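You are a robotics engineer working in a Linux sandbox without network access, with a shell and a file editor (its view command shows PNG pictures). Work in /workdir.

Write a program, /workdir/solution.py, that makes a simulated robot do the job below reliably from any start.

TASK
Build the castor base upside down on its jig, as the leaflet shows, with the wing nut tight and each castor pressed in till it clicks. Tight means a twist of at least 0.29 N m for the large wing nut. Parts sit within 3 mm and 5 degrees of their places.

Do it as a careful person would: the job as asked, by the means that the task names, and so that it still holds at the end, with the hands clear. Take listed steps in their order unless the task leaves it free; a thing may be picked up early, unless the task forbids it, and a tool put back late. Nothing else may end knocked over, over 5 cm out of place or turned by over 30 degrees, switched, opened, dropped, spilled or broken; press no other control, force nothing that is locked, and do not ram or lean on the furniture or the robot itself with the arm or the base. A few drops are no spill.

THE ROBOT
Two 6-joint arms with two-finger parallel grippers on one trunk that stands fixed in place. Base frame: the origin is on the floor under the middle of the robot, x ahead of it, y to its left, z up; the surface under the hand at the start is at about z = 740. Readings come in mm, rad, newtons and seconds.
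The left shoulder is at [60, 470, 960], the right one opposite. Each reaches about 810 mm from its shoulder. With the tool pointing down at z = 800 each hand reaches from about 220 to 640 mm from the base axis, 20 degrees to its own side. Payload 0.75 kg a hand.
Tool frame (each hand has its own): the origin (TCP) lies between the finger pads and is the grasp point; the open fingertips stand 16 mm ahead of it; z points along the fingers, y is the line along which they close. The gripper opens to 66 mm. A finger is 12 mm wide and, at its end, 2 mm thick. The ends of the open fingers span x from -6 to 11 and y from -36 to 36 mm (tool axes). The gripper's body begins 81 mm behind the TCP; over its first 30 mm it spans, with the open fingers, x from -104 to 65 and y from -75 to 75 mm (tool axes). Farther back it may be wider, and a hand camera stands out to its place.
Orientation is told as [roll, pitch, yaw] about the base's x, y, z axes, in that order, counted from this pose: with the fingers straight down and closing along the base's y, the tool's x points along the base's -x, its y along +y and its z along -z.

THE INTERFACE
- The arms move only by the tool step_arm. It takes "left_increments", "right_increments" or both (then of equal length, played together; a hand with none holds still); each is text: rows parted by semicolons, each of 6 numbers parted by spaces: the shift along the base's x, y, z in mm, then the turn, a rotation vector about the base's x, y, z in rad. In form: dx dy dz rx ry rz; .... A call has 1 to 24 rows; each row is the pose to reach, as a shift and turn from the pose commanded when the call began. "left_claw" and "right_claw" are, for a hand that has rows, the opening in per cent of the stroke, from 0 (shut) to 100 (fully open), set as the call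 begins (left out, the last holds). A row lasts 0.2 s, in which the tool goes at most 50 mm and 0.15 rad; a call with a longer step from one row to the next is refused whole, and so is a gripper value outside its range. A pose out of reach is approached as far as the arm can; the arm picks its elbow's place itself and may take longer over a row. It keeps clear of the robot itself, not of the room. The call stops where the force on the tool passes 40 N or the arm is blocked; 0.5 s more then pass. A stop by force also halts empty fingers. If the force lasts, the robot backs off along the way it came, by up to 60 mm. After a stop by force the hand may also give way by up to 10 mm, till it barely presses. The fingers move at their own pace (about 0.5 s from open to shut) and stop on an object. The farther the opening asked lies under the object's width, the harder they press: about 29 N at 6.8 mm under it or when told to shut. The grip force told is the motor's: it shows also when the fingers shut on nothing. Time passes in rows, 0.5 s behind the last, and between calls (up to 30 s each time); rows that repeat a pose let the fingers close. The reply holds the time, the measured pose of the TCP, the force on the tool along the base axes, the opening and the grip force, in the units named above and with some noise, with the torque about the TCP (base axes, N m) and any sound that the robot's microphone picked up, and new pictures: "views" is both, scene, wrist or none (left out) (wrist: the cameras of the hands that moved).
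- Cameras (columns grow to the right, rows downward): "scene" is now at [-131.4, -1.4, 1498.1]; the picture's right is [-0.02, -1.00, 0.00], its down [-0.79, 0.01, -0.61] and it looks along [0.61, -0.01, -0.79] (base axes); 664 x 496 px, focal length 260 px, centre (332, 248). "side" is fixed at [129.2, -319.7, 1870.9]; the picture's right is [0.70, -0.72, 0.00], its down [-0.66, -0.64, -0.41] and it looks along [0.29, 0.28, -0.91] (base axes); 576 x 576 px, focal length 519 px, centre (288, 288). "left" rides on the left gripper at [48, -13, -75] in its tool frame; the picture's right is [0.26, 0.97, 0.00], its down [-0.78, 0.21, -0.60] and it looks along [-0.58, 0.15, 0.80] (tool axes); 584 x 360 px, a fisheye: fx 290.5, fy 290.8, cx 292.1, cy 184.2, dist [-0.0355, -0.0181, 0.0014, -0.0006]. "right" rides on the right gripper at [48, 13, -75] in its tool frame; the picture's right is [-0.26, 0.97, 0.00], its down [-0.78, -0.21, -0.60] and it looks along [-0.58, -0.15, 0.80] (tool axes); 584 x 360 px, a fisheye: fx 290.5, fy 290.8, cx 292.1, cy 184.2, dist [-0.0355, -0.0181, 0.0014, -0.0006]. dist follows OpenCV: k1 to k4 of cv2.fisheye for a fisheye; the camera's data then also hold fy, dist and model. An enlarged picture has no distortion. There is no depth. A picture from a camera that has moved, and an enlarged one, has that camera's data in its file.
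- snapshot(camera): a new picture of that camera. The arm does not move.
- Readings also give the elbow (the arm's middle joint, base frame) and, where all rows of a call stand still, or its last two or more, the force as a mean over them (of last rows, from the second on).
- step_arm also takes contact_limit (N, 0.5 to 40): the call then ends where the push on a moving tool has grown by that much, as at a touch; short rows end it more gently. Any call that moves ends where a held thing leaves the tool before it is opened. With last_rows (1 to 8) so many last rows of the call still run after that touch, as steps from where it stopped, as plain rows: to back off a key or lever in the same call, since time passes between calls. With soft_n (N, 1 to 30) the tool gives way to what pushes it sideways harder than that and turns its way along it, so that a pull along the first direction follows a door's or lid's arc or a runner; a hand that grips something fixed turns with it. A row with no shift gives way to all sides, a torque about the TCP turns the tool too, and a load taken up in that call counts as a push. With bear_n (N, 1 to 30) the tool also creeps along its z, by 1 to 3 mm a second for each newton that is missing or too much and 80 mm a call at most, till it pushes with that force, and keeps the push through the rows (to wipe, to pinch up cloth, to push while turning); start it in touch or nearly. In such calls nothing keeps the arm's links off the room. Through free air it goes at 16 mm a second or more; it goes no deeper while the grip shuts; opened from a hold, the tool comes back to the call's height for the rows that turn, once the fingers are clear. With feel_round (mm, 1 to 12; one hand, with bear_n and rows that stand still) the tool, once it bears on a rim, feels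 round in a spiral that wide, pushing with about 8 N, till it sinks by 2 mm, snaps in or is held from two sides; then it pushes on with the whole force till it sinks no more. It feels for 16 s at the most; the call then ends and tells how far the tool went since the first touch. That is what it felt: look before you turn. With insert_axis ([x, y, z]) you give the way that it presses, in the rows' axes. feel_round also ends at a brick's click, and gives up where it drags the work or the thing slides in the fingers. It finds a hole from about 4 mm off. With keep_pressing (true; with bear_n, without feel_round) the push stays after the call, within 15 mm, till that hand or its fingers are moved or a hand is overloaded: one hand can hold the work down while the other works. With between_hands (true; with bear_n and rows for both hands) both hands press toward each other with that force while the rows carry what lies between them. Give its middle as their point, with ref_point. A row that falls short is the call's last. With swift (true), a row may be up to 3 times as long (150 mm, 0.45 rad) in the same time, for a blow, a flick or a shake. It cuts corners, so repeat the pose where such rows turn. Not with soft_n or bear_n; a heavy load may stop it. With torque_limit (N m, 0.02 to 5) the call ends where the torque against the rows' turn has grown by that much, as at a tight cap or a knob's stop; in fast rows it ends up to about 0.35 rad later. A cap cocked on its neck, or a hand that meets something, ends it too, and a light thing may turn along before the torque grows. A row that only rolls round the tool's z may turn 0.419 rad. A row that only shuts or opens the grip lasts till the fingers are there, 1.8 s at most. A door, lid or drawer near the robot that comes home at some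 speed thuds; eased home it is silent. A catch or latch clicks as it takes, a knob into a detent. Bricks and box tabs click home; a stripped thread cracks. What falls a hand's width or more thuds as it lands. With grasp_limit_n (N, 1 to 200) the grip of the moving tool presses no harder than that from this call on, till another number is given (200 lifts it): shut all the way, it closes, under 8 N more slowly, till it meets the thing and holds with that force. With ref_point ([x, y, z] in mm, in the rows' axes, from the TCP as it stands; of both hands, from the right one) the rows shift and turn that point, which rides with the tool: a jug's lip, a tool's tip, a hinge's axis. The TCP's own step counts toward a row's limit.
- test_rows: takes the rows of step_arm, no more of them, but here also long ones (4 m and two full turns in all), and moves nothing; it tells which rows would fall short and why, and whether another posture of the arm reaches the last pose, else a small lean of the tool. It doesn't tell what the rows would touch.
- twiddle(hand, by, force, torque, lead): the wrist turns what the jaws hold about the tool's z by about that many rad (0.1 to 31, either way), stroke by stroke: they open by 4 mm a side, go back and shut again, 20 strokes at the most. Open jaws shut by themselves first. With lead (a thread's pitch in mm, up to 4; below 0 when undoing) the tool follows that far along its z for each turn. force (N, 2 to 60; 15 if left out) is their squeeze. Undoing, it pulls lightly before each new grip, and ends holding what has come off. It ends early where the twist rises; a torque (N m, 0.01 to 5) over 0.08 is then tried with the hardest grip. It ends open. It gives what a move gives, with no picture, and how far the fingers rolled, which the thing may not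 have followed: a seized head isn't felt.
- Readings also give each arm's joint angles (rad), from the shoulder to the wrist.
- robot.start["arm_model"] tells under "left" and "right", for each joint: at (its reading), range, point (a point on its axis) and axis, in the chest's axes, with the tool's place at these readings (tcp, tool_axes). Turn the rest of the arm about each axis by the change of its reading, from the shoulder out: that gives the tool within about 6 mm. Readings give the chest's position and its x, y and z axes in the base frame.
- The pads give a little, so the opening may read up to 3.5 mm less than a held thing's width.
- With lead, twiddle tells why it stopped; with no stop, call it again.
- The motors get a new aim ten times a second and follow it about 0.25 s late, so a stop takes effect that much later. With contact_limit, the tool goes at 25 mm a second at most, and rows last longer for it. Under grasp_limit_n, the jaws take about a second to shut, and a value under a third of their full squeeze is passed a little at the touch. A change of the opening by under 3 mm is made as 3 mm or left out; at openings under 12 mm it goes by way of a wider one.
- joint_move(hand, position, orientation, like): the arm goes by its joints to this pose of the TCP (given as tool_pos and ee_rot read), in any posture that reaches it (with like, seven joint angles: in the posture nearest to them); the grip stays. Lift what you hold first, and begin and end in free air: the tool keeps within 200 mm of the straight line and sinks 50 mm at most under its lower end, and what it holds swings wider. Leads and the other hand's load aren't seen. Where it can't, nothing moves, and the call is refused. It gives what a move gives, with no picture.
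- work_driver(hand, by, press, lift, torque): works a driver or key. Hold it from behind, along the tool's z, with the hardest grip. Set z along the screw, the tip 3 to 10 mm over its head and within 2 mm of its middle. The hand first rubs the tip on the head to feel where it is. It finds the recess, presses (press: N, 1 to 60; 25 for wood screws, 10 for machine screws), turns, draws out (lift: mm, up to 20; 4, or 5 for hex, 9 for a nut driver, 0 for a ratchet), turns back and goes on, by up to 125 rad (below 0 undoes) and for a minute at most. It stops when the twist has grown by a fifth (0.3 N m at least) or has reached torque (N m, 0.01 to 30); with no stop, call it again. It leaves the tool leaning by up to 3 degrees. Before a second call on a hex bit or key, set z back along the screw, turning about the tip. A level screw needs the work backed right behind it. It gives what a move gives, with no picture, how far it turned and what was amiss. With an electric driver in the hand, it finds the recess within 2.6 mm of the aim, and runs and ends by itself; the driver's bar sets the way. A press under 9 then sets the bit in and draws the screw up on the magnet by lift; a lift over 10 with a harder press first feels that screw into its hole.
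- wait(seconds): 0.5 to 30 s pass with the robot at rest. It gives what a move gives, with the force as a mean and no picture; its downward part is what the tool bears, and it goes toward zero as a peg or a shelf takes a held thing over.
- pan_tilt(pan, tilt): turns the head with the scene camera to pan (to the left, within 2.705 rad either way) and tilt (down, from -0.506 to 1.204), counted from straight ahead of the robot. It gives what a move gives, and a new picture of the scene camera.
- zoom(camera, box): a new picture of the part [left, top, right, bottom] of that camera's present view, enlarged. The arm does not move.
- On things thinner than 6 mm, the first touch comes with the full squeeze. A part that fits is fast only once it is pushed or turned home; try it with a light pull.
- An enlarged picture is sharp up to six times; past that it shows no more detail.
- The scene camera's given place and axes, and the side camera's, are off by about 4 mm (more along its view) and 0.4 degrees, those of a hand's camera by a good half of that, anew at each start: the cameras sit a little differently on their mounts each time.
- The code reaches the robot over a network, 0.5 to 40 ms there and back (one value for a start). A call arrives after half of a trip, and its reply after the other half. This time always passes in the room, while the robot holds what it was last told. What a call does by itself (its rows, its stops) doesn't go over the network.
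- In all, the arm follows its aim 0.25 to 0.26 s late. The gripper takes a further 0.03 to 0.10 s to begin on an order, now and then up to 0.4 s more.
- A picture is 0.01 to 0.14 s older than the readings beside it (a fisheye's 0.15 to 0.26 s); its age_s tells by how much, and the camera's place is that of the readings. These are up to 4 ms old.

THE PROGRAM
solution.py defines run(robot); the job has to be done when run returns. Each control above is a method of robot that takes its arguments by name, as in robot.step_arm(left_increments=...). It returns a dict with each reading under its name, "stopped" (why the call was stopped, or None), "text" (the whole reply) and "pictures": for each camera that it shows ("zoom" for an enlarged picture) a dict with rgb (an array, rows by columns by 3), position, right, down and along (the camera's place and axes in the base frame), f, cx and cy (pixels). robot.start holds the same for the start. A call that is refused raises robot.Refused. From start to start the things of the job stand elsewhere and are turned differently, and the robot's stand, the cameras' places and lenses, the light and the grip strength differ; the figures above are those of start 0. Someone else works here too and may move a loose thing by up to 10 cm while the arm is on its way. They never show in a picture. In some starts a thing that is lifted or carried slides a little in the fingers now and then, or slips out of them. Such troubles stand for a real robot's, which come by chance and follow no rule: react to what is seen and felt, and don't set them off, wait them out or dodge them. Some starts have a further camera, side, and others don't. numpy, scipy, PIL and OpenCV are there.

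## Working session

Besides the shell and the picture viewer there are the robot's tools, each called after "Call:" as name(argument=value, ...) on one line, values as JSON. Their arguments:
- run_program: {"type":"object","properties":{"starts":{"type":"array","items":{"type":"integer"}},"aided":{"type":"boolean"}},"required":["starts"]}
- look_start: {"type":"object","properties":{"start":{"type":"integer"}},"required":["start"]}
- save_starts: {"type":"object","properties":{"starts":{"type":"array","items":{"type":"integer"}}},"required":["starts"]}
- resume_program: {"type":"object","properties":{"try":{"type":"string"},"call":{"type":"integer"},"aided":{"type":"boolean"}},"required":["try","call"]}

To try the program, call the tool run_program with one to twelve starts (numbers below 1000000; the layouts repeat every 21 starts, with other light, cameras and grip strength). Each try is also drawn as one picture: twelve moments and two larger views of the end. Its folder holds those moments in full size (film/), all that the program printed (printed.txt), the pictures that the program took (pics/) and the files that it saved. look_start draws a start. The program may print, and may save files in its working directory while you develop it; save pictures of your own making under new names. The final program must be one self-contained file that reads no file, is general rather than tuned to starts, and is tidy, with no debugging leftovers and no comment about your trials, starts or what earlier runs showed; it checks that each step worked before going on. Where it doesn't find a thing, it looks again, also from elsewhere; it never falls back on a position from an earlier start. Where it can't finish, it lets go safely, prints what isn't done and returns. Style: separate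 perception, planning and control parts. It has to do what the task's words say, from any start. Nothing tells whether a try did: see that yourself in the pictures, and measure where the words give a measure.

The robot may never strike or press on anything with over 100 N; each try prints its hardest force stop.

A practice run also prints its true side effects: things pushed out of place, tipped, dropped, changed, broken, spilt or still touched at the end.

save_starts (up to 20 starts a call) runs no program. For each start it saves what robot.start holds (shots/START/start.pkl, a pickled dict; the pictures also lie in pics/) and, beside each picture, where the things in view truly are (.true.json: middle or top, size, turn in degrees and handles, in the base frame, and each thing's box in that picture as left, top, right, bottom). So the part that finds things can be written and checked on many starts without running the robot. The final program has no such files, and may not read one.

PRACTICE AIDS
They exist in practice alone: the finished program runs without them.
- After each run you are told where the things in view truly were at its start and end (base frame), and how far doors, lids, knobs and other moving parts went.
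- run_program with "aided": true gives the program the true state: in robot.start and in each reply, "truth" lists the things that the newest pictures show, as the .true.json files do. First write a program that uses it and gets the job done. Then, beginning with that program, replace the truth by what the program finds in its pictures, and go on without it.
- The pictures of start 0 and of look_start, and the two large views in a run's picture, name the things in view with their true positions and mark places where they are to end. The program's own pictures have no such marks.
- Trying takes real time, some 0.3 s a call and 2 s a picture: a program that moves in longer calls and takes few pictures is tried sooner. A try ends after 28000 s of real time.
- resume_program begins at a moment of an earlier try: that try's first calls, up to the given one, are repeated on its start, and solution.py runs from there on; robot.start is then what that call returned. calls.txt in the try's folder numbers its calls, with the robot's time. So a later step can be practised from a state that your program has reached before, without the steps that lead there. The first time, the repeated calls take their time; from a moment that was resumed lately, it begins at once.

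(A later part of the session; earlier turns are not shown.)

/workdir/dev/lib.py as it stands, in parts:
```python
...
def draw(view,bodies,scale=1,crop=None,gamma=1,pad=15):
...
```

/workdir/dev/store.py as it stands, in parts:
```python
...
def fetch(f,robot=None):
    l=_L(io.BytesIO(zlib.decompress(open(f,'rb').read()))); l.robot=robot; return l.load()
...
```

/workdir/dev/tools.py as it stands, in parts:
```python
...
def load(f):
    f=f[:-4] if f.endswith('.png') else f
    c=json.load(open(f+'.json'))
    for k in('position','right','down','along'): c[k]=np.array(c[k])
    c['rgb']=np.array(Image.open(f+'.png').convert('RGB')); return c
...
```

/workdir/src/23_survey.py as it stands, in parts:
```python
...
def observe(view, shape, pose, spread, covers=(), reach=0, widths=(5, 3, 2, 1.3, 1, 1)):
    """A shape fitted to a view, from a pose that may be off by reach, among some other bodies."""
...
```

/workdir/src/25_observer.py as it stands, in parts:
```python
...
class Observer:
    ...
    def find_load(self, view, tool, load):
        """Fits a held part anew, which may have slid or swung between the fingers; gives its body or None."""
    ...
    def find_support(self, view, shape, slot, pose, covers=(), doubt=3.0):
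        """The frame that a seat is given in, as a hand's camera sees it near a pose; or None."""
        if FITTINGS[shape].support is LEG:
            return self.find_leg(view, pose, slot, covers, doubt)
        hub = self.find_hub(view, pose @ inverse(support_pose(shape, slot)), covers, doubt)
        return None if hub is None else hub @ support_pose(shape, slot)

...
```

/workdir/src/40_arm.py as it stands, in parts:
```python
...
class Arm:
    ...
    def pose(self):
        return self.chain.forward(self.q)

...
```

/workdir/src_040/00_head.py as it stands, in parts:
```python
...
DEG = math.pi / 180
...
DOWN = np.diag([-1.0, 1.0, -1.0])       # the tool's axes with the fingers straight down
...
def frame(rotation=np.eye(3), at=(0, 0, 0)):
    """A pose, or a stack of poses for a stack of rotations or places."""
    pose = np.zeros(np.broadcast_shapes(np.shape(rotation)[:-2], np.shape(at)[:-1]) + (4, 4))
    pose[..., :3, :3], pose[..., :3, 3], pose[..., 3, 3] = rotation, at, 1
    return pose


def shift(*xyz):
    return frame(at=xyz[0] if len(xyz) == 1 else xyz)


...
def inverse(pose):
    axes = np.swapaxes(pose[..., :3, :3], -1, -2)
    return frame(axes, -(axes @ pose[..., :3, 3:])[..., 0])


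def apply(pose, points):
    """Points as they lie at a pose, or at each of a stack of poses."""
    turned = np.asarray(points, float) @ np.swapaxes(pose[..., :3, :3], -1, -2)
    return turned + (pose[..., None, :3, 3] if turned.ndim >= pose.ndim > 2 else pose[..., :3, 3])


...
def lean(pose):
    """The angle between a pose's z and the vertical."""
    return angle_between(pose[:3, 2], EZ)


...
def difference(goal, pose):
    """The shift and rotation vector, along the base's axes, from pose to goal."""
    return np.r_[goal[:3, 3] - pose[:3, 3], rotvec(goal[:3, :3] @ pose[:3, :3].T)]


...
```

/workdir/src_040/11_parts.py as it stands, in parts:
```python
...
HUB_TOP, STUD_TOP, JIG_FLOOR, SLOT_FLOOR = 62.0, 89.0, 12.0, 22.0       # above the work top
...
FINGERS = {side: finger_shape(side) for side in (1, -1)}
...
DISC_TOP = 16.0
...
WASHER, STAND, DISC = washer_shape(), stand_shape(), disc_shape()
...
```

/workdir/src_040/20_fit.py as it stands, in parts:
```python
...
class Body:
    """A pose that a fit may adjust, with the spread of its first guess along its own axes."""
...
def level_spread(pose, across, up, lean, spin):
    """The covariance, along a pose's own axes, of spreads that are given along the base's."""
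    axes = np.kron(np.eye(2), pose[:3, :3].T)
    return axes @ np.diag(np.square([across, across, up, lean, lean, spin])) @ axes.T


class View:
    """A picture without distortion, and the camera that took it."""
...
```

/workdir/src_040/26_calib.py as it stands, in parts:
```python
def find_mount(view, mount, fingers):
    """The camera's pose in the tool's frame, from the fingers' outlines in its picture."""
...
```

View /workdir/viz/a.png

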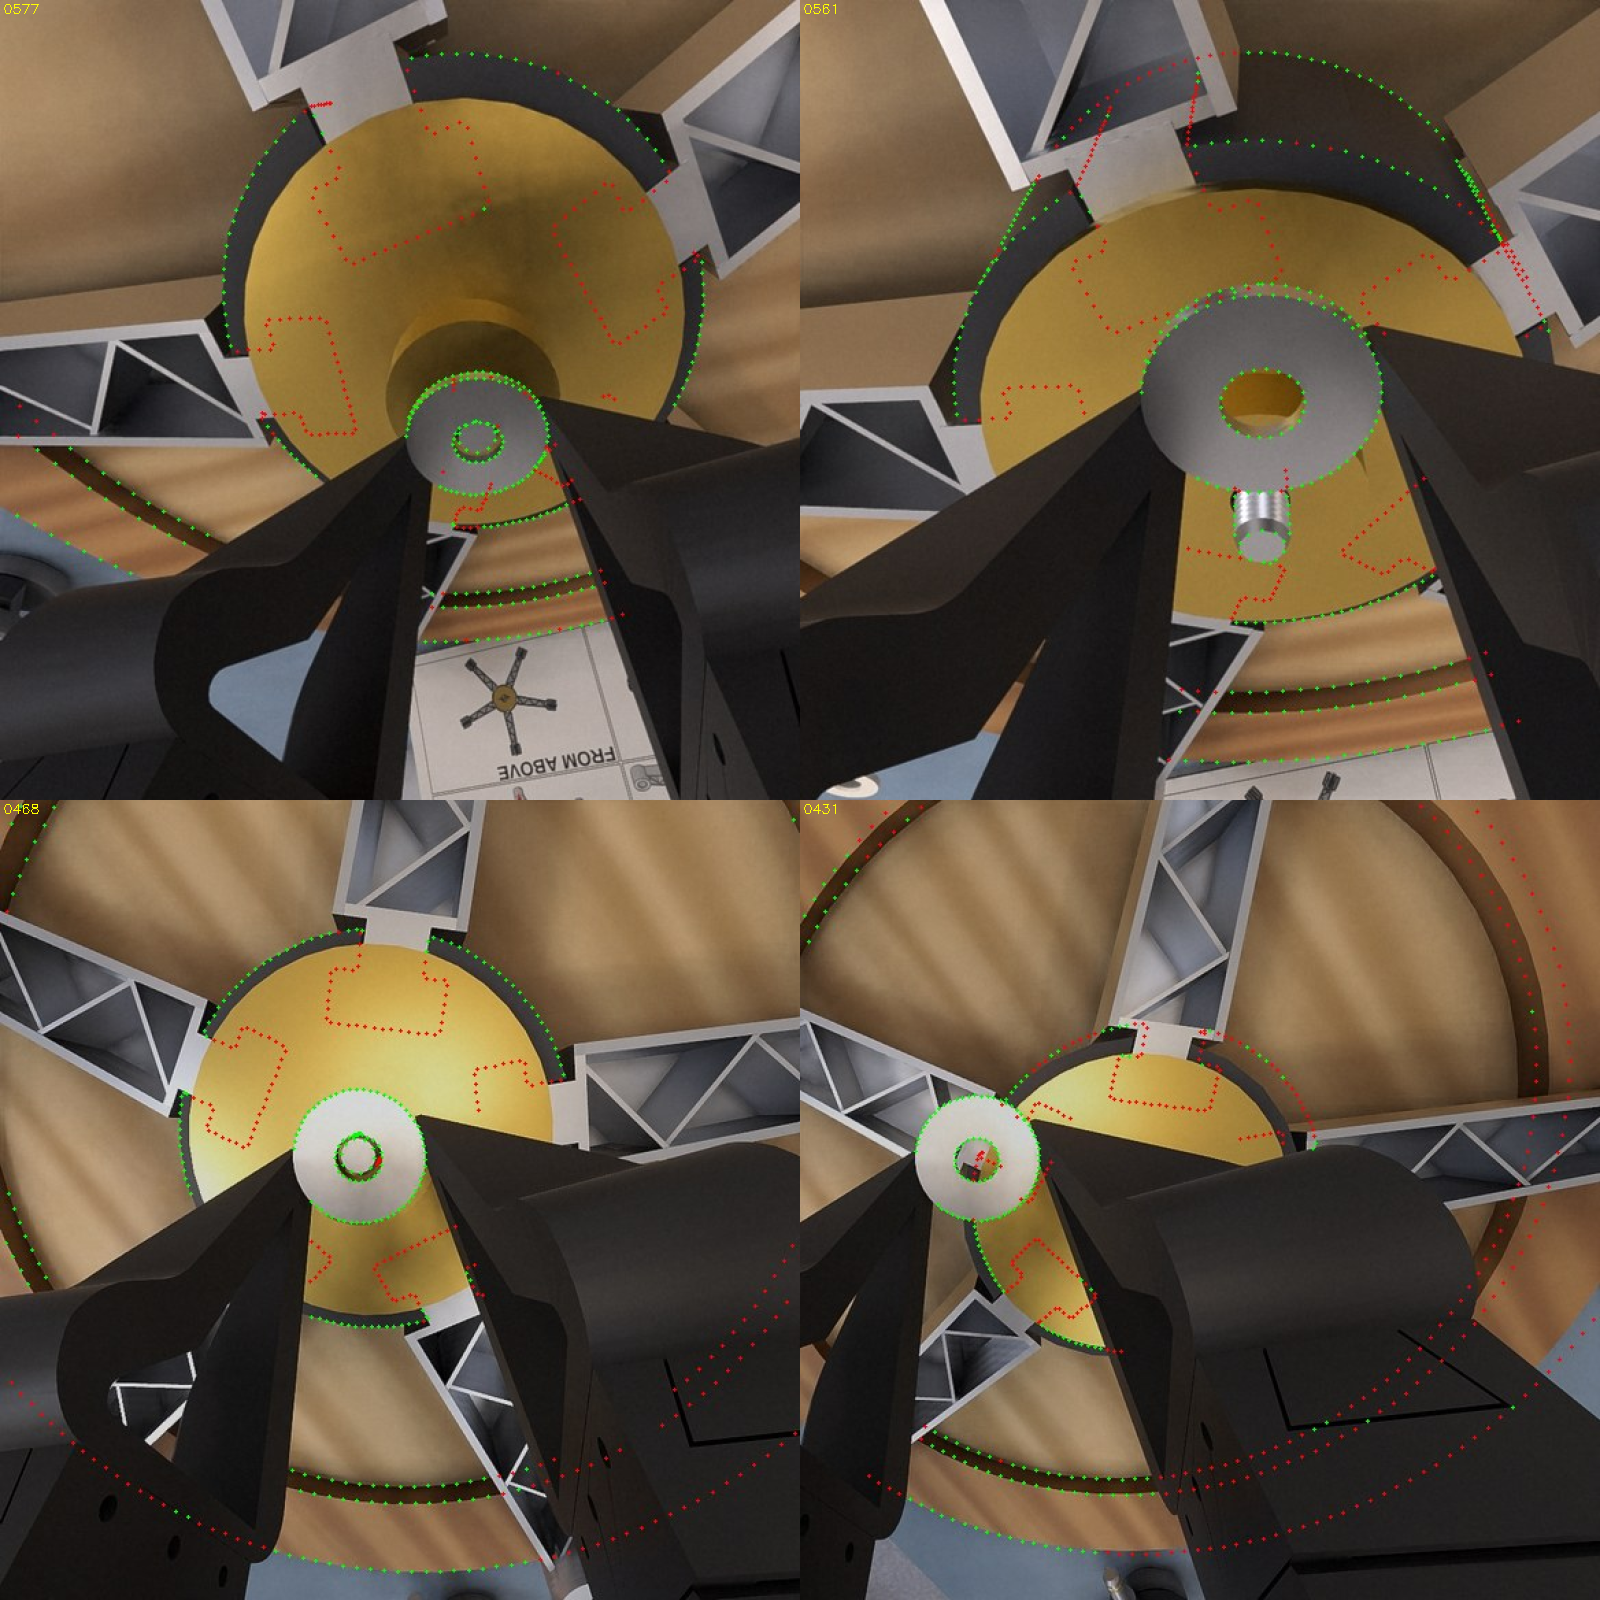

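```bash
cd /workdir; cat > dev/wd.py <<'E'
import sys; sys.path.insert(0,'/workdir/dev')
from lib import *
class R: pass
for run,n in (('040_start95',561),('040_start95',575),('040_start95',577),('040_start95',685),('040_start27',466),('040_start27',468),('040_start23',393),('040_start23',395),('040_start25',493),('039_start20',489),('039_start85',464),('038_start53',630)):
    o,v,(tool,load)=fetch(f'runs/{run}/o/{n:04d}_find_load.pkl',R())
    w=o.find_load(v,tool,load)
    o2,v2,a=fetch(f'runs/{run}/o/{n:04d}_find_support.pkl',R())
    hub=o.find_support(v,WASHER,0,a[2],[w],3.0)
    d=hub@shift(0,0,HUB_TOP)
    s=observe(v,DISC,d,level_spread(d,2,4,0.03,0.001),[w],4)
    tips=[apply(inverse(hub)@v.camera.pose@p,f.cloud)[:,2].min()-HUB_TOP-DISC_TOP for f,p,_ in v.covers]
    print(run,n,'disc',difference(s.pose,d)*U,'%.2f'%s.support,'washer',(inverse(hub)@w.pose)[:3,3]-[0,0,78],'lean %.1f'%(lean(inverse(hub)@w.pose)/DEG),'held',load.held[:3,3],'tips',np.round(tips,1))
E
python3 dev/wd.py; grep -n -B1 -A16 "def hub_shape\|def disc_shape\|def finger_shape" src/11_parts.py | head -90
```

```text
040_start95 561 disc [-0.498 -0.042  0.307  0.116 -0.203  0.   ] 0.55 washer [ -0.823 -39.181  20.275] lean 1.5 held [ 5.072 -2.579 12.002] tips [15.2 15.2]
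040_start95 575 disc [-0.485 -0.045  0.636 -0.042 -0.118 -0.   ] 0.72 washer [-0.228  0.295 14.688] lean 0.4 held [ 5.098 -2.566 11.957] tips [10.1  9.2]
040_start95 577 disc [-0.545 -0.099  0.319 -0.102 -0.142 -0.   ] 0.71 washer [-0.088  0.649  9.653] lean 0.4 held [ 5.099 -2.547 11.911] tips [5.  4.1]
040_start95 685 disc [-0.54  -0.174  0.352  0.076 -0.187 -0.   ] 0.72 washer [ 0.215 -0.043  9.266] lean 0.1 held [ 3.979 -2.492 12.382] tips [4.  4.7]
040_start27 466 disc [-0.688  0.782  0.8    0.109 -2.092 -0.   ] 0.56 washer [ 0.968 -0.233 16.244] lean 0.8 held [ 3.467 -2.439 12.543] tips [11.6 11.1]
040_start27 468 disc [-0.043  1.412  0.201 -1.413  0.694 -0.001] 0.57 washer [ 0.334  0.134 11.325] lean 0.5 held [ 3.44  -2.435 12.546] tips [6.7 6.1]
040_start23 393 disc [ 0.144  0.202  0.504  0.104 -0.064  0.   ] 0.67 washer [-0.264  0.071 15.766] lean 0.6 held [ 3.032 -0.059 10.997] tips [8.6 8.2]
040_start23 395 disc [ 0.007  0.13   0.293 -0.031  0.006 -0.   ] 0.73 washer [-0.212  0.365  7.721] lean 0.7 held [ 3.018 -0.048 10.992] tips [0.6 0. ]
040_start25 493 disc [ 0.957  0.108  0.173  0.304 -0.238 -0.   ] 0.73 washer [ 0.219 -0.409  7.753] lean 0.2 held [ 4.344 -0.108 11.635] tips [2.1 0.8]
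6-
7:def hub_shape():
8-    """The hub on its jig. Origin: on the work top under the stud; x: along one slot."""
9-    hub = Shape(2.5, "hub")
10-    radius, back, front, wide, neck = 57.9, 33.25, 47.0, 15.93, 8.93
11-    mouth, gap = math.sqrt(radius ** 2 - neck ** 2), math.asin(neck / radius)
12-    slot = np.array([(mouth - 2, -neck - 10), (mouth, -neck), (front, -neck), (front, -wide),
13-                     (back, -wide), (back, wide), (front, wide), (front, neck), (mouth, neck),
14-                     (mouth - 2, neck + 10)])
15-    for angle in SLOT_ANGLES:
16-        corners = slot @ rot(EZ * angle)[:2, :2].T
17-        hub.outline(corners[1:-1], HUB_TOP, closed=False)
18-        hub.ring(radius, HUB_TOP, arc=(angle + gap, angle + 72 * DEG - gap))
19-        hub.upright(*corners[:3], SLOT_FLOOR, HUB_TOP)
20-        hub.upright(*corners[-3:], SLOT_FLOOR, HUB_TOP)
21-    hub.ring(radius, JIG_FLOOR, facing=-1)
22-    hub.wall(radius, JIG_FLOOR, HUB_TOP)
23-    hub.drum(radius - 0.5, 0, HUB_TOP, sides=25)
--
34-
35:def finger_shape(side):
36-    """One finger, in the tool's axes, where it stands when the gripper is shut."""
37-    finger = Shape(1.5)
38-    near, far, heel, apex, knee, back, ridge = np.array(
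39-        [(8.5, 0.35, 16.65), (-0.95, 0, 15.85), (-22.2, 5.75, -45), (2.3, 1.65, 0),
40-         (10.35, 5.4, -40), (8.5, 1.9, 16.65), (18.45, 20.15, -30)]) * [1, side, 1]
41-    for a, b in ((near, far), (far, heel), (apex, knee), (back, ridge)):
42-        finger.line(a, b, -side * EY, -side * EY)
43-    root = np.array([(27, 6, -45), (27, 20, -45), (-22, 20, -45), (-1, 2, 16)]) * [1, side, 1]
44-    finger.solids.append(Solid([near, far, heel, back, ridge, *root]))
45-    return finger
46-
47-
48-PAD = np.array([3.8, 0.0, 12.0])            # where the fingers bear on a thing, in the tool's frame
49-TIP = np.array([3.8, 0.0, 16.2])
50-FINGERS = {side: finger_shape(side) for side in (1, -1)}
51-HUB = hub_shape()
--
216-
217:def disc_shape():
218-    """The clamp disc. Origin: the middle of its flat side; z: toward the boss."""
219-    disc = Shape(2.5, "clamp disc")
220-    disc.ring(52, 3.8)
221-    disc.ring(52, 0, -1)
222-    disc.drum(52, 0, 3.8, sides=32)
223-    disc.step = 1.5
224-    disc.ring(20, DISC_TOP)
225-    disc.ring(20, 3.8, -1)
226-    disc.wall(20, 3.8, DISC_TOP)
227-    disc.drum(20, 3.8, DISC_TOP, sides=24)
228-    disc.ring(5.4, DISC_TOP, outward=-1)
229-    return disc
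230-
231-
232-LEG, CASTOR, BUSH, NUT = leg_shape(), castor_shape(), bush_shape(), nut_shape()
233-CASTOR_FORK = castor_shape(wheel_edges=False)Traceback (most recent call last):
  File "/workdir/dev/wd.py", line 6, in <module>
    w=o.find_load(v,tool,load)
  File "/workdir/src/25_observer.py", line 206, in find_load
    load.held = held @ swivel(math.atan2(swing[0, 2], swing[0, 0]) * load.swivels)
                                                                     ^^^^^^^^^^^^
AttributeError: 'Load' object has no attribute 'swivels'
```

```bash
cd /workdir; cat > dev/wd2.py <<'E'
import sys,glob; sys.path.insert(0,'/workdir/dev')
from lib import *
class R: pass
for run in sys.argv[1:]:
    last=None
    for f in sorted(glob.glob(f'runs/{run}/o/*_find_load.pkl')):
        n=int(f.split('/')[-1][:4])
        if n>700: break
        if last and n-last<25: continue
        last=n
        o,v,(tool,load)=fetch(f,R()); load.swivels=False
        w=o.find_load(v,tool,load)
        if w is None: continue
        mount=inverse(tool)@v.camera.pose
        fs=[(mount@p)[1,3] for _,p,_ in v.covers]
        print(run,n,load.shape.name,'mid y %.2f'%apply(load.held,load.shape.middle)[1],'mount',mount[:3,3],np.round(fs,1))
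E
python3 dev/wd2.py 040_start95 040_start27 040_start23 2>&1 | cut -c1-140
```

```text
040_start95 67 bush mid y -2.49 mount [ 47.094  11.79  -72.33 ] [ 11.8 -11.7]
040_start95 112 castor mid y -14.10 mount [ 47.094  11.79  -72.33 ] [ 19.4 -19.4]
040_start95 146 bush mid y -2.23 mount [ 47.094  11.79  -72.33 ] [ 11.8 -11.7]
040_start95 176 leg mid y 0.18 mount [ 46.138 -14.962 -74.042] [ 17. -17.]
040_start95 226 leg mid y 0.05 mount [ 46.138 -14.962 -74.042] [ 16. -16.]
040_start95 273 leg mid y 0.05 mount [ 46.138 -14.962 -74.042] [ 17. -17.]
040_start95 301 leg mid y 0.06 mount [ 46.138 -14.962 -74.042] [ 16.8 -16.9]
040_start95 341 leg mid y 33.98 mount [ 46.138 -14.962 -74.042] [ 16.7 -16.6]
040_start95 367 leg mid y 0.11 mount [ 46.138 -14.962 -74.042] [ 17. -17.]
040_start95 401 leg mid y -36.26 mount [ 46.138 -14.962 -74.042] [ 16.7 -16.6]
040_start95 451 leg mid y 0.23 mount [ 46.138 -14.962 -74.042] [ 17. -17.]
040_start95 538 clamp disc mid y -2.25 mount [ 47.094  11.79  -72.33 ] [ 19.2 -19.2]
040_start95 569 washer mid y -2.53 mount [ 47.094  11.79  -72.33 ] [ 14.  -13.9]
040_start95 598 washer mid y -2.51 mount [ 47.094  11.79  -72.33 ] [ 14.  -13.9]
040_start95 624 washer mid y -2.49 mount [ 47.094  11.79  -72.33 ] [ 13.9 -14. ]
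040_start95 671 washer mid y -2.42 mount [ 47.094  11.79  -72.33 ] [ 14.  -13.9]
040_start95 700 washer mid y -2.52 mount [ 47.094  11.79  -72.33 ] [ 14.  -13.9]
040_start27 73 bush mid y -2.21 mount [ 47.836  10.615 -72.433] [ 11.6 -11.6]
040_start27 103 leg mid y 0.06 mount [ 49.123 -13.416 -77.135] [ 17.  -16.9]
040_start27 136 leg mid y -0.12 mount [ 49.123 -13.416 -77.135] [ 17.1 -17.1]
040_start27 185 leg mid y -0.23 mount [ 49.123 -13.416 -77.135] [ 17.1 -17.1]
040_start27 253 leg mid y 0.01 mount [ 49.123 -13.416 -77.135] [ 15.9 -16. ]
040_start27 284 leg mid y 0.02 mount [ 49.123 -13.416 -77.135] [ 16.  -15.9]
040_start27 328 leg mid y 0.10 mount [ 49.123 -13.416 -77.135] [ 16.  -15.9]
040_start27 354 leg mid y 0.21 mount [ 49.123 -13.416 -77.135] [ 15.8 -15.8]
040_start27 385 clamp disc mid y -2.45 mount [ 47.836  10.615 -72.433] [ 19.6 -19.6]
040_start27 429 washer mid y -2.40 mount [ 47.836  10.615 -72.433] [ 14.4 -14.4]
040_start27 458 washer mid y -2.43 mount [ 47.836  10.615 -72.433] [ 14.4 -14.4]
040_start27 483 washer mid y -2.44 mount [ 47.836  10.615 -72.433] [ 14.4 -14.4]
040_start23 71 bush mid y -0.05 mount [ 48.058  12.812 -77.469] [ 11.9 -11.9]
040_start23 103 bush mid y 0.09 mount [ 48.058  12.812 -77.469] [ 11.9 -11.9]
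040_start23 129 leg mid y 0.11 mount [ 46.206 -13.621 -74.881] [ 17. -17.]
040_start23 178 leg mid y -0.53 mount [ 46.206 -13.621 -74.881] [ 17. -17.]
040_start23 227 leg mid y -0.13 mount [ 46.206 -13.621 -74.881] [ 17. -17.]
040_start23 253 leg mid y 0.04 mount [ 46.206 -13.621 -74.881] [ 17. -17.]
040_start23 298 leg mid y -0.05 mount [ 46.206 -13.621 -74.881] [ 15.9 -16. ]
040_start23 340 castor mid y -0.33 mount [ 48.058  12.812 -77.469] [ 22.3 -22.2]
040_start23 365 clamp disc mid y -0.06 mount [ 48.058  12.812 -77.469] [ 19.6 -19.7]
040_start23 393 washer mid y -0.03 mount [ 48.058  12.812 -77.469] [ 14.4 -14.5]
040_start23 422 wing nut mid y -0.15 mount [ 48.058  12.812 -77.469] [ 10.8 -10.7]
040_start23 572 bush mid y 0.00 mount [ 48.058  12.812 -77.469] [ 11.9 -11.9]
040_start23 599 bush mid y -0.15 mount [ 48.058  12.812 -77.469] [ 11.7 -11.7]
040_start23 624 bush mid y 0.29 mount [ 48.058  12.812 -77.469] [ 11.9 -11.9]
040_start23 657 bush mid y -0.03 mount [ 48.058  12.812 -77.469] [ 11.8 -11.8]
040_start23 685 bush mid y 0.06 mount [ 48.058  12.812 -77.469] [ 11.8 -11.8]
```

```bash
cd /workdir; cat src/26_calib.py; sed -n 1,217p src/20_fit.py; cat dev/lib.py; dev/n.sh 040_start95 0 45 | head -30; ls runs/040_start95/pics | head -40
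```

```text
def find_mount(view, mount, fingers):
    """The camera's pose in the tool's frame, from the fingers' outlines in its picture."""
    own = View.__new__(View)
    own.__dict__.update(view.__dict__, covers=[])
    own.camera = Body(mount, [2.5, 2.5, 2.5, 0.004, 0.004, 0.004])
    offset = best_offset(own, fingers, 0.06 * own.f)[0] / own.f
    own.camera.pose = mount @ shift(*(-90 * offset), 0)
    fit([(own, fingers)])
    return own.camera if min(finger.support for finger in fingers) > 0.4 else None


def find_camera(view, hub, doubt):
    """Fits the view's camera, whose aim may be off by up to doubt, to the hub on its jig."""
    told, best = view.camera.pose, (0.0, None)
    for roll in (0.0, 0.05, -0.05, 0.1, -0.1)[:1 + 2 * round(doubt / 0.1)]:
        view.camera = Body(told, [20, 20, 20, 0.1, 0.1, 0.1])
        view.camera.pose = told @ turn(EZ, roll)
        aim_camera(view, [hub], doubt * view.f)
        fit([(view, [hub])], (8, 6, 4, 3, 2, 1.3, 1, 1))
        best = max(best, (hub.support, view.camera), key=lambda pair: pair[0])
        if best[0] > 0.72:
            break
    view.camera = best[1]
    return best[0] > 0.55


class Calibration:
    """Learns how the arms truly stand, and where the hub is, from their cameras' pictures of it.

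    The unknowns of each arm are its joints' offsets, its base and its camera's mount.
    """

    ARM = [3 * DEG] * 6 + [1.5] * 3 + [0.15 * DEG] * 3 + [2.5] * 3 + [0.25 * DEG] * 3
    HUB = [15, 15, 0.1, 1e-4, 1e-4, 0.1]
    NOISE = np.diag(np.square([0.4] * 3 + [0.1 * DEG] * 3))

    def __init__(self, arms, hub):
        self.arms, self.hub, self.hub_guess = arms, hub, hub.pose.copy()
        self.mounts = [arm.mount for arm in arms]
        self.spread = np.array(self.ARM * len(arms) + self.HUB)
        self.errors = np.zeros(len(self.spread))
        self.sightings = []

    def add(self, arm, camera, of_hub):
        """Notes a fitted camera: its pose in the hub's world, or in the tool's frame."""
        seen = inverse(self.hub.pose) @ camera.pose if of_hub else camera.pose
        noise = camera.covariance + self.NOISE * (1 if of_hub else 0.5)
        self.sightings.append((arm, arm.q if of_hub else None, seen,
                               np.linalg.cholesky(np.linalg.inv(noise)).T))

    def adopt(self, errors):
        for arm, mount, own in zip(self.arms, self.mounts, errors[:-6].reshape(-1, 18)):
            shoulder = arm.chain.shoulder
            arm.chain.offsets = own[:6]
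            arm.chain.base = shift(shoulder) @ twist(own[6:12]) @ shift(-shoulder)
            arm.mount = mount @ twist(own[12:])
        self.hub.pose = self.hub_guess @ twist(errors[-6:])

    def misses(self, errors):
        self.adopt(errors)
        back = inverse(self.hub.pose)
        return np.array([weight @ untwist(inverse(seen) @ (
            arm.mount if q is None else back @ arm.chain.forward(q) @ arm.mount))
            for arm, q, seen, weight in self.sightings])

    def solve(self):
        """Adopts the errors that explain the sightings best; gives each sighting's miss."""
        for _ in range(3):
            misses = self.misses(self.errors)
            slopes = np.stack([self.misses(self.errors + step * 1e-3) - misses
                               for step in np.diag(self.spread)], -1) * 1e3
            step = np.zeros(len(self.spread))
            for count in range(4):
                left = np.linalg.norm(misses + slopes @ step, axis=1)
                trust = 1 / np.sqrt(1 + (left / 4) ** 2) if count else np.ones(len(left))
                rows = (slopes * trust[:, None, None]).reshape(-1, len(step))
                step = -np.linalg.solve(rows.T @ rows + np.eye(len(step)), self.errors / self.spread
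                                        + rows.T @ (misses * trust[:, None]).ravel())
            self.errors = self.errors + step * self.spread
        return np.linalg.norm(self.misses(self.errors), axis=1)

# ======================================================================================
# Perception
# ======================================================================================

class Body:
    """A pose that a fit may adjust, with the spread of its first guess along its own axes."""

    def __init__(self, pose, spread=None, shape=None):
        self.pose, self.guess, self.shape = pose.copy(), pose.copy(), shape
        self.spread = None if spread is None else np.asarray(spread, float)
        if self.spread is not None and self.spread.ndim == 1:
            self.spread = np.diag(self.spread ** 2)
        self.covariance = self.spread
        self.support, self.seen = 0.0, 0
        self.found_from = None      # the camera's place, for a body that a search has found

    @property
    def evidence(self):
        """How many more of its edge samples found an edge than would by chance."""
        return self.seen * (self.support - 0.35)

    @property
    def centre(self):
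        return apply(self.pose, self.shape.middle)


def level_spread(pose, across, up, lean, spin):
    """The covariance, along a pose's own axes, of spreads that are given along the base's."""
    axes = np.kron(np.eye(2), pose[:3, :3].T)
    return axes @ np.diag(np.square([across, across, up, lean, lean, spin])) @ axes.T


class View:
    """A picture without distortion, and the camera that took it."""

    def __init__(self, picture, camera=None):
        self.rgb = np.asarray(picture["rgb"])
        axes = np.c_[picture["right"], picture["down"], picture["along"]]
        self.told = frame(Rotation.from_matrix(axes).as_matrix(), picture["position"])
        self.camera = camera or Body(self.told)
        self.f, self.centre = picture["f"], np.array([picture["cx"], picture["cy"]]) - 0.5
        self.size = np.array(self.rgb.shape[1::-1])
        self.covers = []                    # (shape, pose) of what stands in the way
        self.tensors = {}

    def project(self, points):
        local = apply(inverse(self.camera.pose), points)
        return local[..., :2] / np.maximum(local[..., 2:], 1.0) * self.f + self.centre

    def on_level(self, pixels, z):
        """Where the rays through these pixels meet a level plane."""
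        pixels = np.asarray(pixels, float)
        rays = np.concatenate([(pixels - self.centre) / self.f, np.ones_like(pixels[..., :1])], -1)
        rays = rays @ self.camera.pose[:3, :3].T
        return self.camera.pose[:3, 3] + rays * (z - self.camera.pose[2, 3]) / rays[..., 2:]

    def contains(self, pixels, margin=0):
        return ((pixels >= margin) & (pixels <= self.size - 1 - margin)).all(-1)

    def tensor(self, blur):
        """The products of the colour gradients, relative to the brightness round about."""
        if blur not in self.tensors:
            smooth = cv2.GaussianBlur(self.rgb.astype(np.float32), (0, 0), blur)
            light = cv2.GaussianBlur(smooth.mean(2), (0, 0), 4 + 2 * blur) + 40
            gain = (math.hypot(blur, 0.9) / 8 / light)[..., None]
            gx = cv2.Sobel(smooth, -1, 1, 0) * gain
            gy = cv2.Sobel(smooth, -1, 0, 1) * gain
            self.tensors[blur] = np.dstack([(gx * gx).mean(2), (gx * gy).mean(2), (gy * gy).mean(2)])
        return self.tensors[blur]

    def contrast(self, pixels, normals, blur):
        """How strong an edge with these normals is at these pixels (samples x places x 2)."""
        tensor = cv2.remap(self.tensor(blur), pixels.astype(np.float32), None, cv2.INTER_LINEAR)
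        x, y = normals[:, :1], normals[:, 1:]
        across = tensor[..., 0] * x * x + 2 * tensor[..., 1] * x * y + tensor[..., 2] * y * y
        along = tensor[..., 0] + tensor[..., 2] - across
        return np.sqrt(np.maximum(across - 3 * along, 0))


def hidden(eye, points, covers):
    """Which of the points a convex piece of the covers, (shape, pose) each, hides from the eye."""
    result = np.zeros(len(points), bool)
    for shape, pose in covers:
        back = inverse(pose)
        start = apply(back, eye)
        rays = apply(back, points) - start
        lengths = np.linalg.norm(rays, axis=1)
        for solid in shape.solids:
            to_centre = solid.centre - start
            reach = rays @ to_centre / lengths
            near = np.flatnonzero((to_centre @ to_centre - reach ** 2 < solid.radius ** 2) & ~result)
            if not len(near):
                continue
            height = solid.planes[:, :3] @ start + solid.planes[:, 3] + 0.3
            rate = rays[near] @ solid.planes[:, :3].T
            cross = -height / np.where(abs(rate) < 1e-9, 1e-9, rate)
            enter = np.where(rate < 0, cross, 0).max(1)
            leave = np.where(rate >= 0, cross, 1).min(1)
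            result[near] = enter < np.minimum(leave, 1)
    return result


def in_sight(view, points, bodies):
    """The numbers of the points that the view shows, past some bodies and its own covers."""
    eye = view.camera.pose[:3, 3]
    ahead = (points - eye) @ view.camera.pose[:3, 2] > 10
    keep = np.flatnonzero(ahead & view.contains(view.project(points), 3))
    covers = [(b.shape, b.pose) for b in dict.fromkeys(bodies)]
    covers += [(s, view.camera.pose @ p if mounted else p) for s, p, mounted in view.covers]
    return keep[~hidden(eye, points[keep], covers)]


def visible_edges(view, body, others=()):
    """The edge samples of a body that the view shows: places, tangents (own frame), numbers."""
    places, tangents, numbers = body.shape.facing(apply(inverse(body.pose), view.camera.pose[:3, 3]))
    keep = in_sight(view, apply(body.pose, places), [body, *others])
    return places[keep], tangents[keep], numbers[keep]


def edge_pixels(view, body, places, tangents):
    """Where edge samples lie in the picture, their normals there and their camera coordinates."""
    relative = inverse(view.camera.pose) @ body.pose
    local = apply(relative, places)
    along = tangents @ relative[:3, :3].T
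    flat = local[:, :2] / local[:, 2:]
    way = unit(along[:, :2] - flat * along[:, 2:])
    return flat * view.f + view.centre, np.c_[-way[:, 1], way[:, 0]], local


FAINT = 0.018       # the contrast at which an edge counts half


def match_edges(view, pixels, normals, width):
    """The offset of the picture's edge from each sample along its normal, and its trust."""
    blur = 0.7 if width < 3 else 1.2
    steps = np.arange(-math.ceil(2.5 * width) - 1, math.ceil(2.5 * width) + 2.0)
    profile = view.contrast(pixels[:, None] + normals[:, None] * steps[:, None], normals, blur)
    left, middle, right = profile[:, :-2], profile[:, 1:-1], profile[:, 2:]
    peak = (middle > left) & (middle >= right)
    offsets = steps[1:-1] + peak * (left - right) / np.minimum(2 * (left - 2 * middle + right), -1e-9)
    rivals = cv2.dilate(profile, np.ones((1, 7), np.uint8))[:, 1:-1]
    strength = peak * middle ** 2 / (middle ** 2 + FAINT ** 2 + (0.3 * rivals) ** 2)
    weight = strength ** 2 * np.exp(-0.5 * (offsets / width) ** 2)
    total = weight.sum(1)
    return (weight * offsets).sum(1) / np.maximum(total, 1e-9), total / (total + 0.15)


def fit(sightings, widths=(5, 3, 2, 1.3, 1, 1)):
    """Adjusts the free bodies and cameras till the models' edges lie on the pictures' edges.

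    sightings is a list of (view, bodies). Each body is left with its covariance, the number of
    its edge samples that were in sight and the share of them that found an edge.
    """
    bodies = dict.fromkeys(b for view, group in sightings for b in (view.camera, *group))
    free = [b for b in bodies if b.spread is not None]
    slots = {b: slice(6 * i, 6 * i + 6) for i, b in enumerate(free)}
    samples = {}
    for count, width in enumerate(widths):
        normal, pull = np.zeros((6 * len(free),) * 2), np.zeros(6 * len(free))
        for body in free:
            weight = np.linalg.inv(body.spread)
            normal[slots[body], slots[body]] = weight
            pull[slots[body]] = weight @ untwist(inverse(body.pose) @ body.guess)
        trusts = {b: [] for b in bodies}
        for view, group in sightings:
            for body in group:
                if count % 2 == 0:
                    samples[view, body] = visible_edges(view, body, group)
                places, tangents, _ = samples[view, body]
                if not len(places):
                    continue
                pixels, normals, local = edge_pixels(view, body, places, tangents)
                offsets, trust = match_edges(view, pixels, normals, width)
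                trusts[body].append(trust)
                slope = np.c_[normals, -(normals * local[:, :2]).sum(1) / local[:, 2]]
                slope *= view.f / local[:, 2:]
                jacobian = np.zeros((len(places), len(pull)))
                if view.camera in slots:
                    jacobian[:, slots[view.camera]] = np.c_[-slope, np.cross(slope, local)]
                if body in slots:
                    own = slope @ (view.camera.pose[:3, :3].T @ body.pose[:3, :3])
                    jacobian[:, slots[body]] = np.c_[own, np.cross(places, own)]
                weighted = jacobian.T * (trust / (1.5 * width ** 2))
                normal += weighted @ jacobian
                pull += weighted @ offsets
        covariance = np.linalg.inv(normal) if free else normal
        step = covariance @ pull
        for body in free:
            body.pose = body.pose @ twist(step[slots[body]])
            body.covariance = covariance[slots[body], slots[body]]
    for body, parts in trusts.items():
        body.seen = sum(map(len, parts))
        body.support = float(np.concatenate(parts).mean()) if parts else 0.0


def best_offset(view, bodies, reach):
    """The shift in the picture, up to reach pixels, that lays the bodies' edges best on its edges."""
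    found = [edge_pixels(view, b, *visible_edges(view, b, bodies)[:2])[:2] for b in bodies]
    pixels, normals = (np.vstack(part) for part in zip(*found))
    if len(pixels) < 8:
        return np.zeros(2), 0.0
    thin = slice(None, None, 1 + len(pixels) // 300)
    pitch = max(1.5, reach / 14)
    steps = np.arange(-round(reach / pitch), round(reach / pitch) + 1) * pitch
    grid = np.stack(np.meshgrid(steps, steps), -1).reshape(-1, 2)
    contrast = view.contrast(pixels[thin, None] + grid, normals[thin], 1.2 if pitch < 3 else 2.0)
    score = (contrast ** 2 / (contrast ** 2 + (2 * FAINT) ** 2)).mean(0)
    best = np.argmax(score * (1 - 0.15 * (grid ** 2).sum(1) / reach ** 2))
    return grid[best], float(score[best])


def aim_camera(view, bodies, reach):
    """Turns the view's camera so that the bodies fall where the picture shows them."""
    offset, _ = best_offset(view, bodies, reach)
    view.camera.pose = view.camera.pose @ frame(rot(np.array([offset[1], -offset[0], 0]) / view.f))

import glob,sys
sys.path.insert(0,'/workdir/dev')
for _f in sorted(glob.glob('/workdir/src/*.py')): exec(compile(open(_f).read(),_f,'exec'))
exec(compile(open('/workdir/dev/store.py').read(),'store','exec'))
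from tools import load,pics,tile,rect
import pickle,json,time,os
def draw(view,bodies,scale=1,crop=None,gamma=1,pad=15):
    im=cv2.resize((255*(view.rgb/255.)**gamma).astype(np.uint8),None,fx=scale,fy=scale,interpolation=cv2.INTER_CUBIC); allp=[]
    for b in bodies:
        pl,tg,_=visible_edges(view,b,bodies)
        if not len(pl): continue
        px,n,_=edge_pixels(view,b,pl,tg); o,t=match_edges(view,px,n,1.)
        if crop is None or crop is True or b is crop: allp.append(px)
        for p,tt in zip(px,t):
            q=(p+.5)*scale-.5
            cv2.circle(im,(int(round(q[0])),int(round(q[1]))),1,(0,255,0) if tt>.4 else (255,0,0),-1)
    if crop is not None and allp:
        a=np.vstack(allp); lo=np.maximum((a.min(0)-pad)*scale,0).astype(int); hi=((a.max(0)+pad)*scale).astype(int)
        im=im[lo[1]:hi[1],lo[0]:hi[0]]
    return im
def shapefit(build,P,sight,free,iters=6,widths=(3,2,1.3,1,1,1),prior=3.):
    """build(P)->dict name->Shape; sight: [(view,[bodies with .kind])]; fits params `free` with all poses"""
    for it in range(iters):
        S=build(P)
        for v,g in sight:
            for b in g: b.shape=S[b.kind]
        dS=[build({**P,k:P[k]+1e-3}) for k in free]
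        bodies=[b for b in dict.fromkeys(b for v,g in sight for b in(v.camera,*g)) if b.spread is not None]
        sl={b:slice(6*i,6*i+6) for i,b in enumerate(bodies)}; n=6*len(bodies); N=np.zeros((n+len(free),)*2); g_=np.zeros(len(N))
        N[n:,n:]=np.eye(len(free))/prior**2; w=widths[min(it,len(widths)-1)]; res=[]
        for b in bodies:
            W=np.linalg.inv(b.spread); N[sl[b],sl[b]]=W; g_[sl[b]]=W@untwist(inverse(b.pose)@b.guess)
        for v,g in sight:
            for b in g:
                pl,tg,num=visible_edges(v,b,g)
                if not len(pl): continue
                px,nm,loc=edge_pixels(v,b,pl,tg); o,t=match_edges(v,px,nm,w)
                s=np.c_[nm,-(nm*loc[:,:2]).sum(1)/loc[:,2]]*v.f/loc[:,2:]
                J=np.zeros((len(pl),len(N))); own=s@(v.camera.pose[:3,:3].T@b.pose[:3,:3])
                if v.camera in sl: J[:,sl[v.camera]]=np.c_[-s,np.cross(s,loc)]
                if b in sl: J[:,sl[b]]=np.c_[own,np.cross(pl,own)]
                eye=apply(inverse(b.pose),v.camera.pose[:3,3])
                for k,d in enumerate(dS):
                    p2,_,n2=d[b.kind].facing(eye); m=dict(zip(n2,p2))
                    dp=np.array([m.get(i,p)-p for i,p in zip(num,pl)])/1e-3; dp[np.abs(dp).max(1)>500]=0
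                    J[:,n+k]=(dp*own).sum(1)
                Wt=J.T*(t/w**2); N+=Wt@J; g_+=Wt@o; res.append(np.c_[o,t])
        C=np.linalg.inv(N); st=C@g_
        for b in bodies: b.pose=b.pose@twist(st[sl[b]])
        for k,name in enumerate(free): P[name]+=st[n+k]
    r=np.vstack(res); print('rms',np.sqrt((r[:,0]**2*r[:,1]).sum()/r[:,1].sum()).round(3),'trust',r[:,1].mean().round(2))
    print({k:(round(float(P[k]),2),round(float(np.sqrt(C[n+i,n+i])),2)) for i,k in enumerate(free)})
    S=build(P)
    for v,g in sight:
        for b in g: b.shape=S[b.kind]
    return S
def kb(kind,S,pose,spread=None):
    b=Body(pose,spread,S[kind]); b.kind=kind; return b
[1 1s] sync left moved [0.1 -0.1 0. 0. -0. -0. ] bias was [0. 0. 0. 0. 0. 0.] strength 14.0 res 5.7 True
[3 4s] sync right moved [0. 0. -0.1 -0. 0. 0. ] bias was [0. 0. 0. 0. 0. 0.] strength 14.0 res 6.7 True
[19 16s] sync left moved [0.8 0.1 0.3 -0. -0.1 -0.1] bias was [0.1 0. 0.2 -0.1 -0.1 0.2] miss [0.1 -0.6 -3.4 0.3 -0.1 -0.2] strength 14.0 res 3.6 True
[21 17s] cal [0.6 0.1] [495.7 -130.2 740. ]
[23 19s] cal [0.4 0.6 0.7 0.7] [496.1 -131.5 740. ]
[25 21s] cal [0.2 0.6 0.5 0.9 0.5 1. ] [496.2 -131.4 740. ]
[27 27s] sync left moved [-1. -0.3 0.1 -0.1 0.3 -0.1] bias was [0.2 0.1 -0.1 -0.1 -0.1 0.2] miss [-0.2 -1.4 1. -0. 0.1 -0. ] strength 14.0 res 9.8 True
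[29 31s] sync right moved [-0.4 2. 1.4 0. 0.1 -0. ] bias was [0.1 -0.1 0.3 -0. -0. 0.1] miss [-0.3 -1.8 -0.6 -0. 0.3 -0.1] strength 14.0 res 6.0 True
[31 32s] cal [0.3 0.6 0.5 0.9 0.5 1. 0.2 0.1] [499. -130.1 740. ]
[33 34s] cal [0.2 0.6 0.5 0.9 0.5 1. 0.8 2.5 0.8 3. ] [506.4 -123.8 740. ]
[35 39s] cal [0.4 0.8 0.6 0.9 0.6 1.1 0.9 2.5 0.9 4. 0.7 9.3] [506. -126.8 740. ]
[37 41s] cal [0.3 0.8 0.6 0.8 0.6 1.1 0.8 1.5 0.8 5.2 0.6 9.8 0.8 2.8] [505.2 -126.9 740. ]
[39 46s] cal [0.4 0.9 0.6 0.9 0.6 1.1 0.9 2.5 0.9 4.5 0.8 9. 0.9 3.9 0.8 4.8] [504.6 -128.1 740. ]
[41 51s] sync right moved [0.2 -1.3 -0.4 -0. -0.1 -0.2] bias was [0.3 -0.1 0.2 -0.1 -0.2 0.2] miss [-0.5 0.6 1.8 -0.5 -0.3 0. ] strength 14.0 res 10.0 True
000_left.json
000_left.png
000_right.json
000_right.png
000_scene.json
000_scene.png
000_side.json
000_side.png
006_scene.json
006_scene.png
007_zoom.json
007_zoom.png
008_zoom.json
008_zoom.png
009_zoom.json
009_zoom.png
010_zoom.json
010_zoom.png
011_zoom.json
011_zoom.png
012_zoom.json
012_zoom.png
013_zoom.json
013_zoom.png
014_zoom.json
014_zoom.png
015_zoom.json
015_zoom.png
016_zoom.json
016_zoom.png
017_zoom.json
017_zoom.png
018_zoom.json
018_zoom.png
023_zoom.json
023_zoom.png
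025_zoom.json
025_zoom.png
028_zoom.json
028_zoom.png
```

```bash
cd /workdir; cat dev/tools.py | head -40; cat > dev/mt.py <<'E'
import sys,glob; sys.path.insert(0,'/workdir/dev')
from lib import *
from PIL import Image
def pic(f):
    d=json.load(open(f[:-3]+'json')); d['rgb']=np.array(Image.open(f).convert('RGB')); return d
NOMINAL={}
def views(run):
    L=pickle.load(open(f'runs/{run}/log.pkl','rb'))
    zs=[e for e in L if e['name']=='zoom' and 'n' in e]; fs=[f for f in sorted(glob.glob(f'runs/{run}/pics/*_zoom.png'),key=lambda f:int(f.split('/')[-1].split('_')[0]))]
    last=None; k=0; out=[]
    for e in L:
        if 'reply' not in e: continue
        if 'left_tool_pos' in e['reply']: last=e['reply']
        if e['name']=='zoom':
            f=fs[k]; k+=1
            if 'calibrate' in e['where']:
                side=e['args']['camera']; tool=frame(Rotation.from_euler('xyz',last[side+'_ee_rot']).as_matrix()@DOWN,last[side+'_tool_pos'])
                v=View(pic(f)); out.append((side,v,inverse(tool)@v.told,last[side+'_grip_width'],e['n']))
        if e['n']>70: break
    return out
def fingers(w): return [Body(shift(0,s*w/2,0),shape=FINGERS[s]) for s in (1,-1)]
if __name__=='__main__':
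    ims=[]
    for run in sys.argv[1:]:
        for side,v,m,w,n in views(run):
            F=fingers(w); c=find_mount(v,m,F)
            print(run,n,side,'w %.1f'%w,c and difference(c.pose,m)*U,['%.2f/%d'%(f.support,f.seen) for f in F])
            if side=='right' and c: v.camera=c; ims.append(draw(v,F,gamma=.5))
    cv2.imwrite('viz/a.png',np.vstack([np.hstack(ims[i:i+2]) for i in (0,len(ims)-2)])[...,::-1])
E
python3 dev/mt.py 040_start95 040_start27 040_start23
```

```text
import numpy as np, cv2, json, glob, os
from PIL import Image
np.set_printoptions(precision=3,suppress=True,linewidth=170)
def load(f):
    f=f[:-4] if f.endswith('.png') else f
    c=json.load(open(f+'.json'))
    for k in('position','right','down','along'): c[k]=np.array(c[k])
    c['rgb']=np.array(Image.open(f+'.png').convert('RGB')); return c
def pics(run): return [f for f in sorted(glob.glob(f'/workdir/runs/{run}/pics/*.png')) if not os.path.basename(f).startswith('000')]
def proj(c,P):
    d=np.asarray(P,float)-c['position']; z=d@c['along']
    return np.stack([c['cx']+c['f']*(d@c['right'])/z,c['cy']+c['f']*(d@c['down'])/z],-1)
def back(c,uv,z):
    uv=np.asarray(uv,float)
    d=c['along']+(uv[...,:1]-c['cx'])/c['f']*c['right']+(uv[...,1:]-c['cy'])/c['f']*c['down']
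    return c['position']+d*((z-c['position'][2])/d[...,2:])
def rect(c,ctr,yaw,hw,hh,s=5,grid=10,gamma=1):
    xs=np.arange(-hw*s,hw*s)/s; ys=-np.arange(-hh*s,hh*s)/s
    X,Y=np.meshgrid(xs,ys); a=np.radians(yaw)
    P=np.stack([ctr[0]+X*np.cos(a)-Y*np.sin(a),ctr[1]+X*np.sin(a)+Y*np.cos(a),X*0+ctr[2]],-1)
    uv=(proj(c,P)-.5).astype(np.float32)
    im=cv2.remap(c['rgb'],uv[...,0],uv[...,1],cv2.INTER_CUBIC)
    im=(255*(im/255.)**gamma).astype(np.uint8)
    if grid:
        for x in range(-(hw//grid)*grid,hw,grid):
            for y in range(-(hh//grid)*grid,hh,grid):
                cv2.circle(im,(int((x+hw)*s),int((hh-y)*s)),2 if x*y==0 else 1,(255,0,0),-1)
    return im
def tile(ims,n,f):
    H=max(i.shape[0] for i in ims);W=max(i.shape[1] for i in ims)
    out=np.zeros((H*((len(ims)+n-1)//n),W*n,3),np.uint8)
    for k,i in enumerate(ims): out[k//n*H:k//n*H+i.shape[0],k%n*W:k%n*W+i.shape[1]]=i
    Image.fromarray(out).save(f if '/' in f else '/workdir/viz/'+f)
040_start95 21 left w 66.0 [-2.422 -2.082  0.521  0.19  -0.074 -0.179] ['0.82/79', '0.82/80']
040_start95 23 left w 66.0 [-1.871 -1.814  0.501  0.126 -0.081 -0.176] ['0.83/79', '0.80/80']
040_start95 25 left w 66.0 [-2.193 -2.078  0.663  0.167 -0.051 -0.142] ['0.82/79', '0.77/80']
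040_start95 31 right w 66.0 [0.61  1.11  3.087 0.    0.036 0.019] ['0.43/80', '0.82/79']
040_start95 33 right w 66.0 [-1.29   1.361  3.325 -0.004  0.047  0.056] ['0.44/80', '0.82/79']
040_start95 35 right w 66.0 [ 4.316  1.341 -2.33  -0.121 -0.023  0.047] ['0.81/80', '0.79/80']
040_start95 37 right w 66.0 [1.568 0.216 2.066 0.011 0.022 0.041] ['0.43/80', '0.79/79']
040_start95 39 right w 66.0 [ 0.235  3.06  -2.151 -0.036  0.043 -0.003] ['0.78/80', '0.79/80']
040_start27 21 left w 66.1 [ 0.951 -0.534 -2.741  0.017  0.036 -0.08 ] ['0.82/80', '0.80/80']
040_start27 23 left w 66.1 [ 1.069 -1.025 -2.423  0.015  0.047 -0.105] ['0.80/80', '0.79/80']
040_start27 25 left w 66.1 [ 1.531 -0.381 -2.704  0.015 -0.018 -0.125] ['0.80/80', '0.80/80']
040_start27 27 left w 66.1 [ 0.997 -0.219 -2.694  0.045 -0.043 -0.184] ['0.82/80', '0.79/80']
040_start27 29 left w 66.1 [ 1.483 -0.923 -2.537  0.074  0.014 -0.114] ['0.83/80', '0.79/80']
040_start27 35 right w 66.1 [ 2.806  1.953 -2.401 -0.143 -0.006  0.052] ['0.82/80', '0.82/80']
040_start27 37 right w 66.1 [ 2.062  1.531 -1.716 -0.162 -0.037  0.047] ['0.81/80', '0.83/80']
040_start27 39 right w 66.1 [ 1.023 -0.314  2.508 -0.008  0.093  0.072] ['0.42/80', '0.82/80']
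040_start27 41 right w 66.1 [ 2.43   1.855 -2.21  -0.098  0.008  0.019] ['0.81/80', '0.79/80']
040_start27 43 right w 66.1 [ 0.619 -0.443  2.947 -0.028  0.073  0.057] ['0.46/80', '0.80/80']
040_start23 21 left w 65.9 [-1.012 -0.955 -0.306  0.129 -0.125 -0.159] ['0.82/79', '0.80/80']
040_start23 23 left w 65.9 [-1.573 -0.775 -0.458  0.137 -0.098 -0.162] ['0.82/79', '0.81/80']
040_start23 25 left w 65.9 [-1.34  -0.992 -0.453  0.153 -0.085 -0.148] ['0.82/79', '0.76/80']
040_start23 27 left w 65.9 [-1.064 -0.883 -0.308  0.138 -0.093 -0.164] ['0.81/79', '0.77/80']
040_start23 29 left w 65.9 [-1.711 -0.849 -0.632  0.127 -0.082 -0.152] ['0.81/79', '0.78/80']
040_start23 35 right w 65.9 [ 0.932 -1.336 -2.232  0.042  0.024  0.075] ['0.80/80', '0.81/79']
040_start23 37 right w 65.9 [ 1.703 -0.904 -2.762  0.017 -0.041  0.118] ['0.81/80', '0.81/79']
040_start23 39 right w 65.9 [-0.626 -0.959 -2.377  0.088  0.002  0.011] ['0.79/80', '0.79/79']
040_start23 41 right w 65.9 [-0.108 -1.197 -1.601  0.068 -0.043  0.074] ['0.80/80', '0.81/79']
040_start23 43 right w 65.9 [ 1.961 -0.111 -2.169 -0.074 -0.008  0.121] ['0.80/80', '0.76/79']
```

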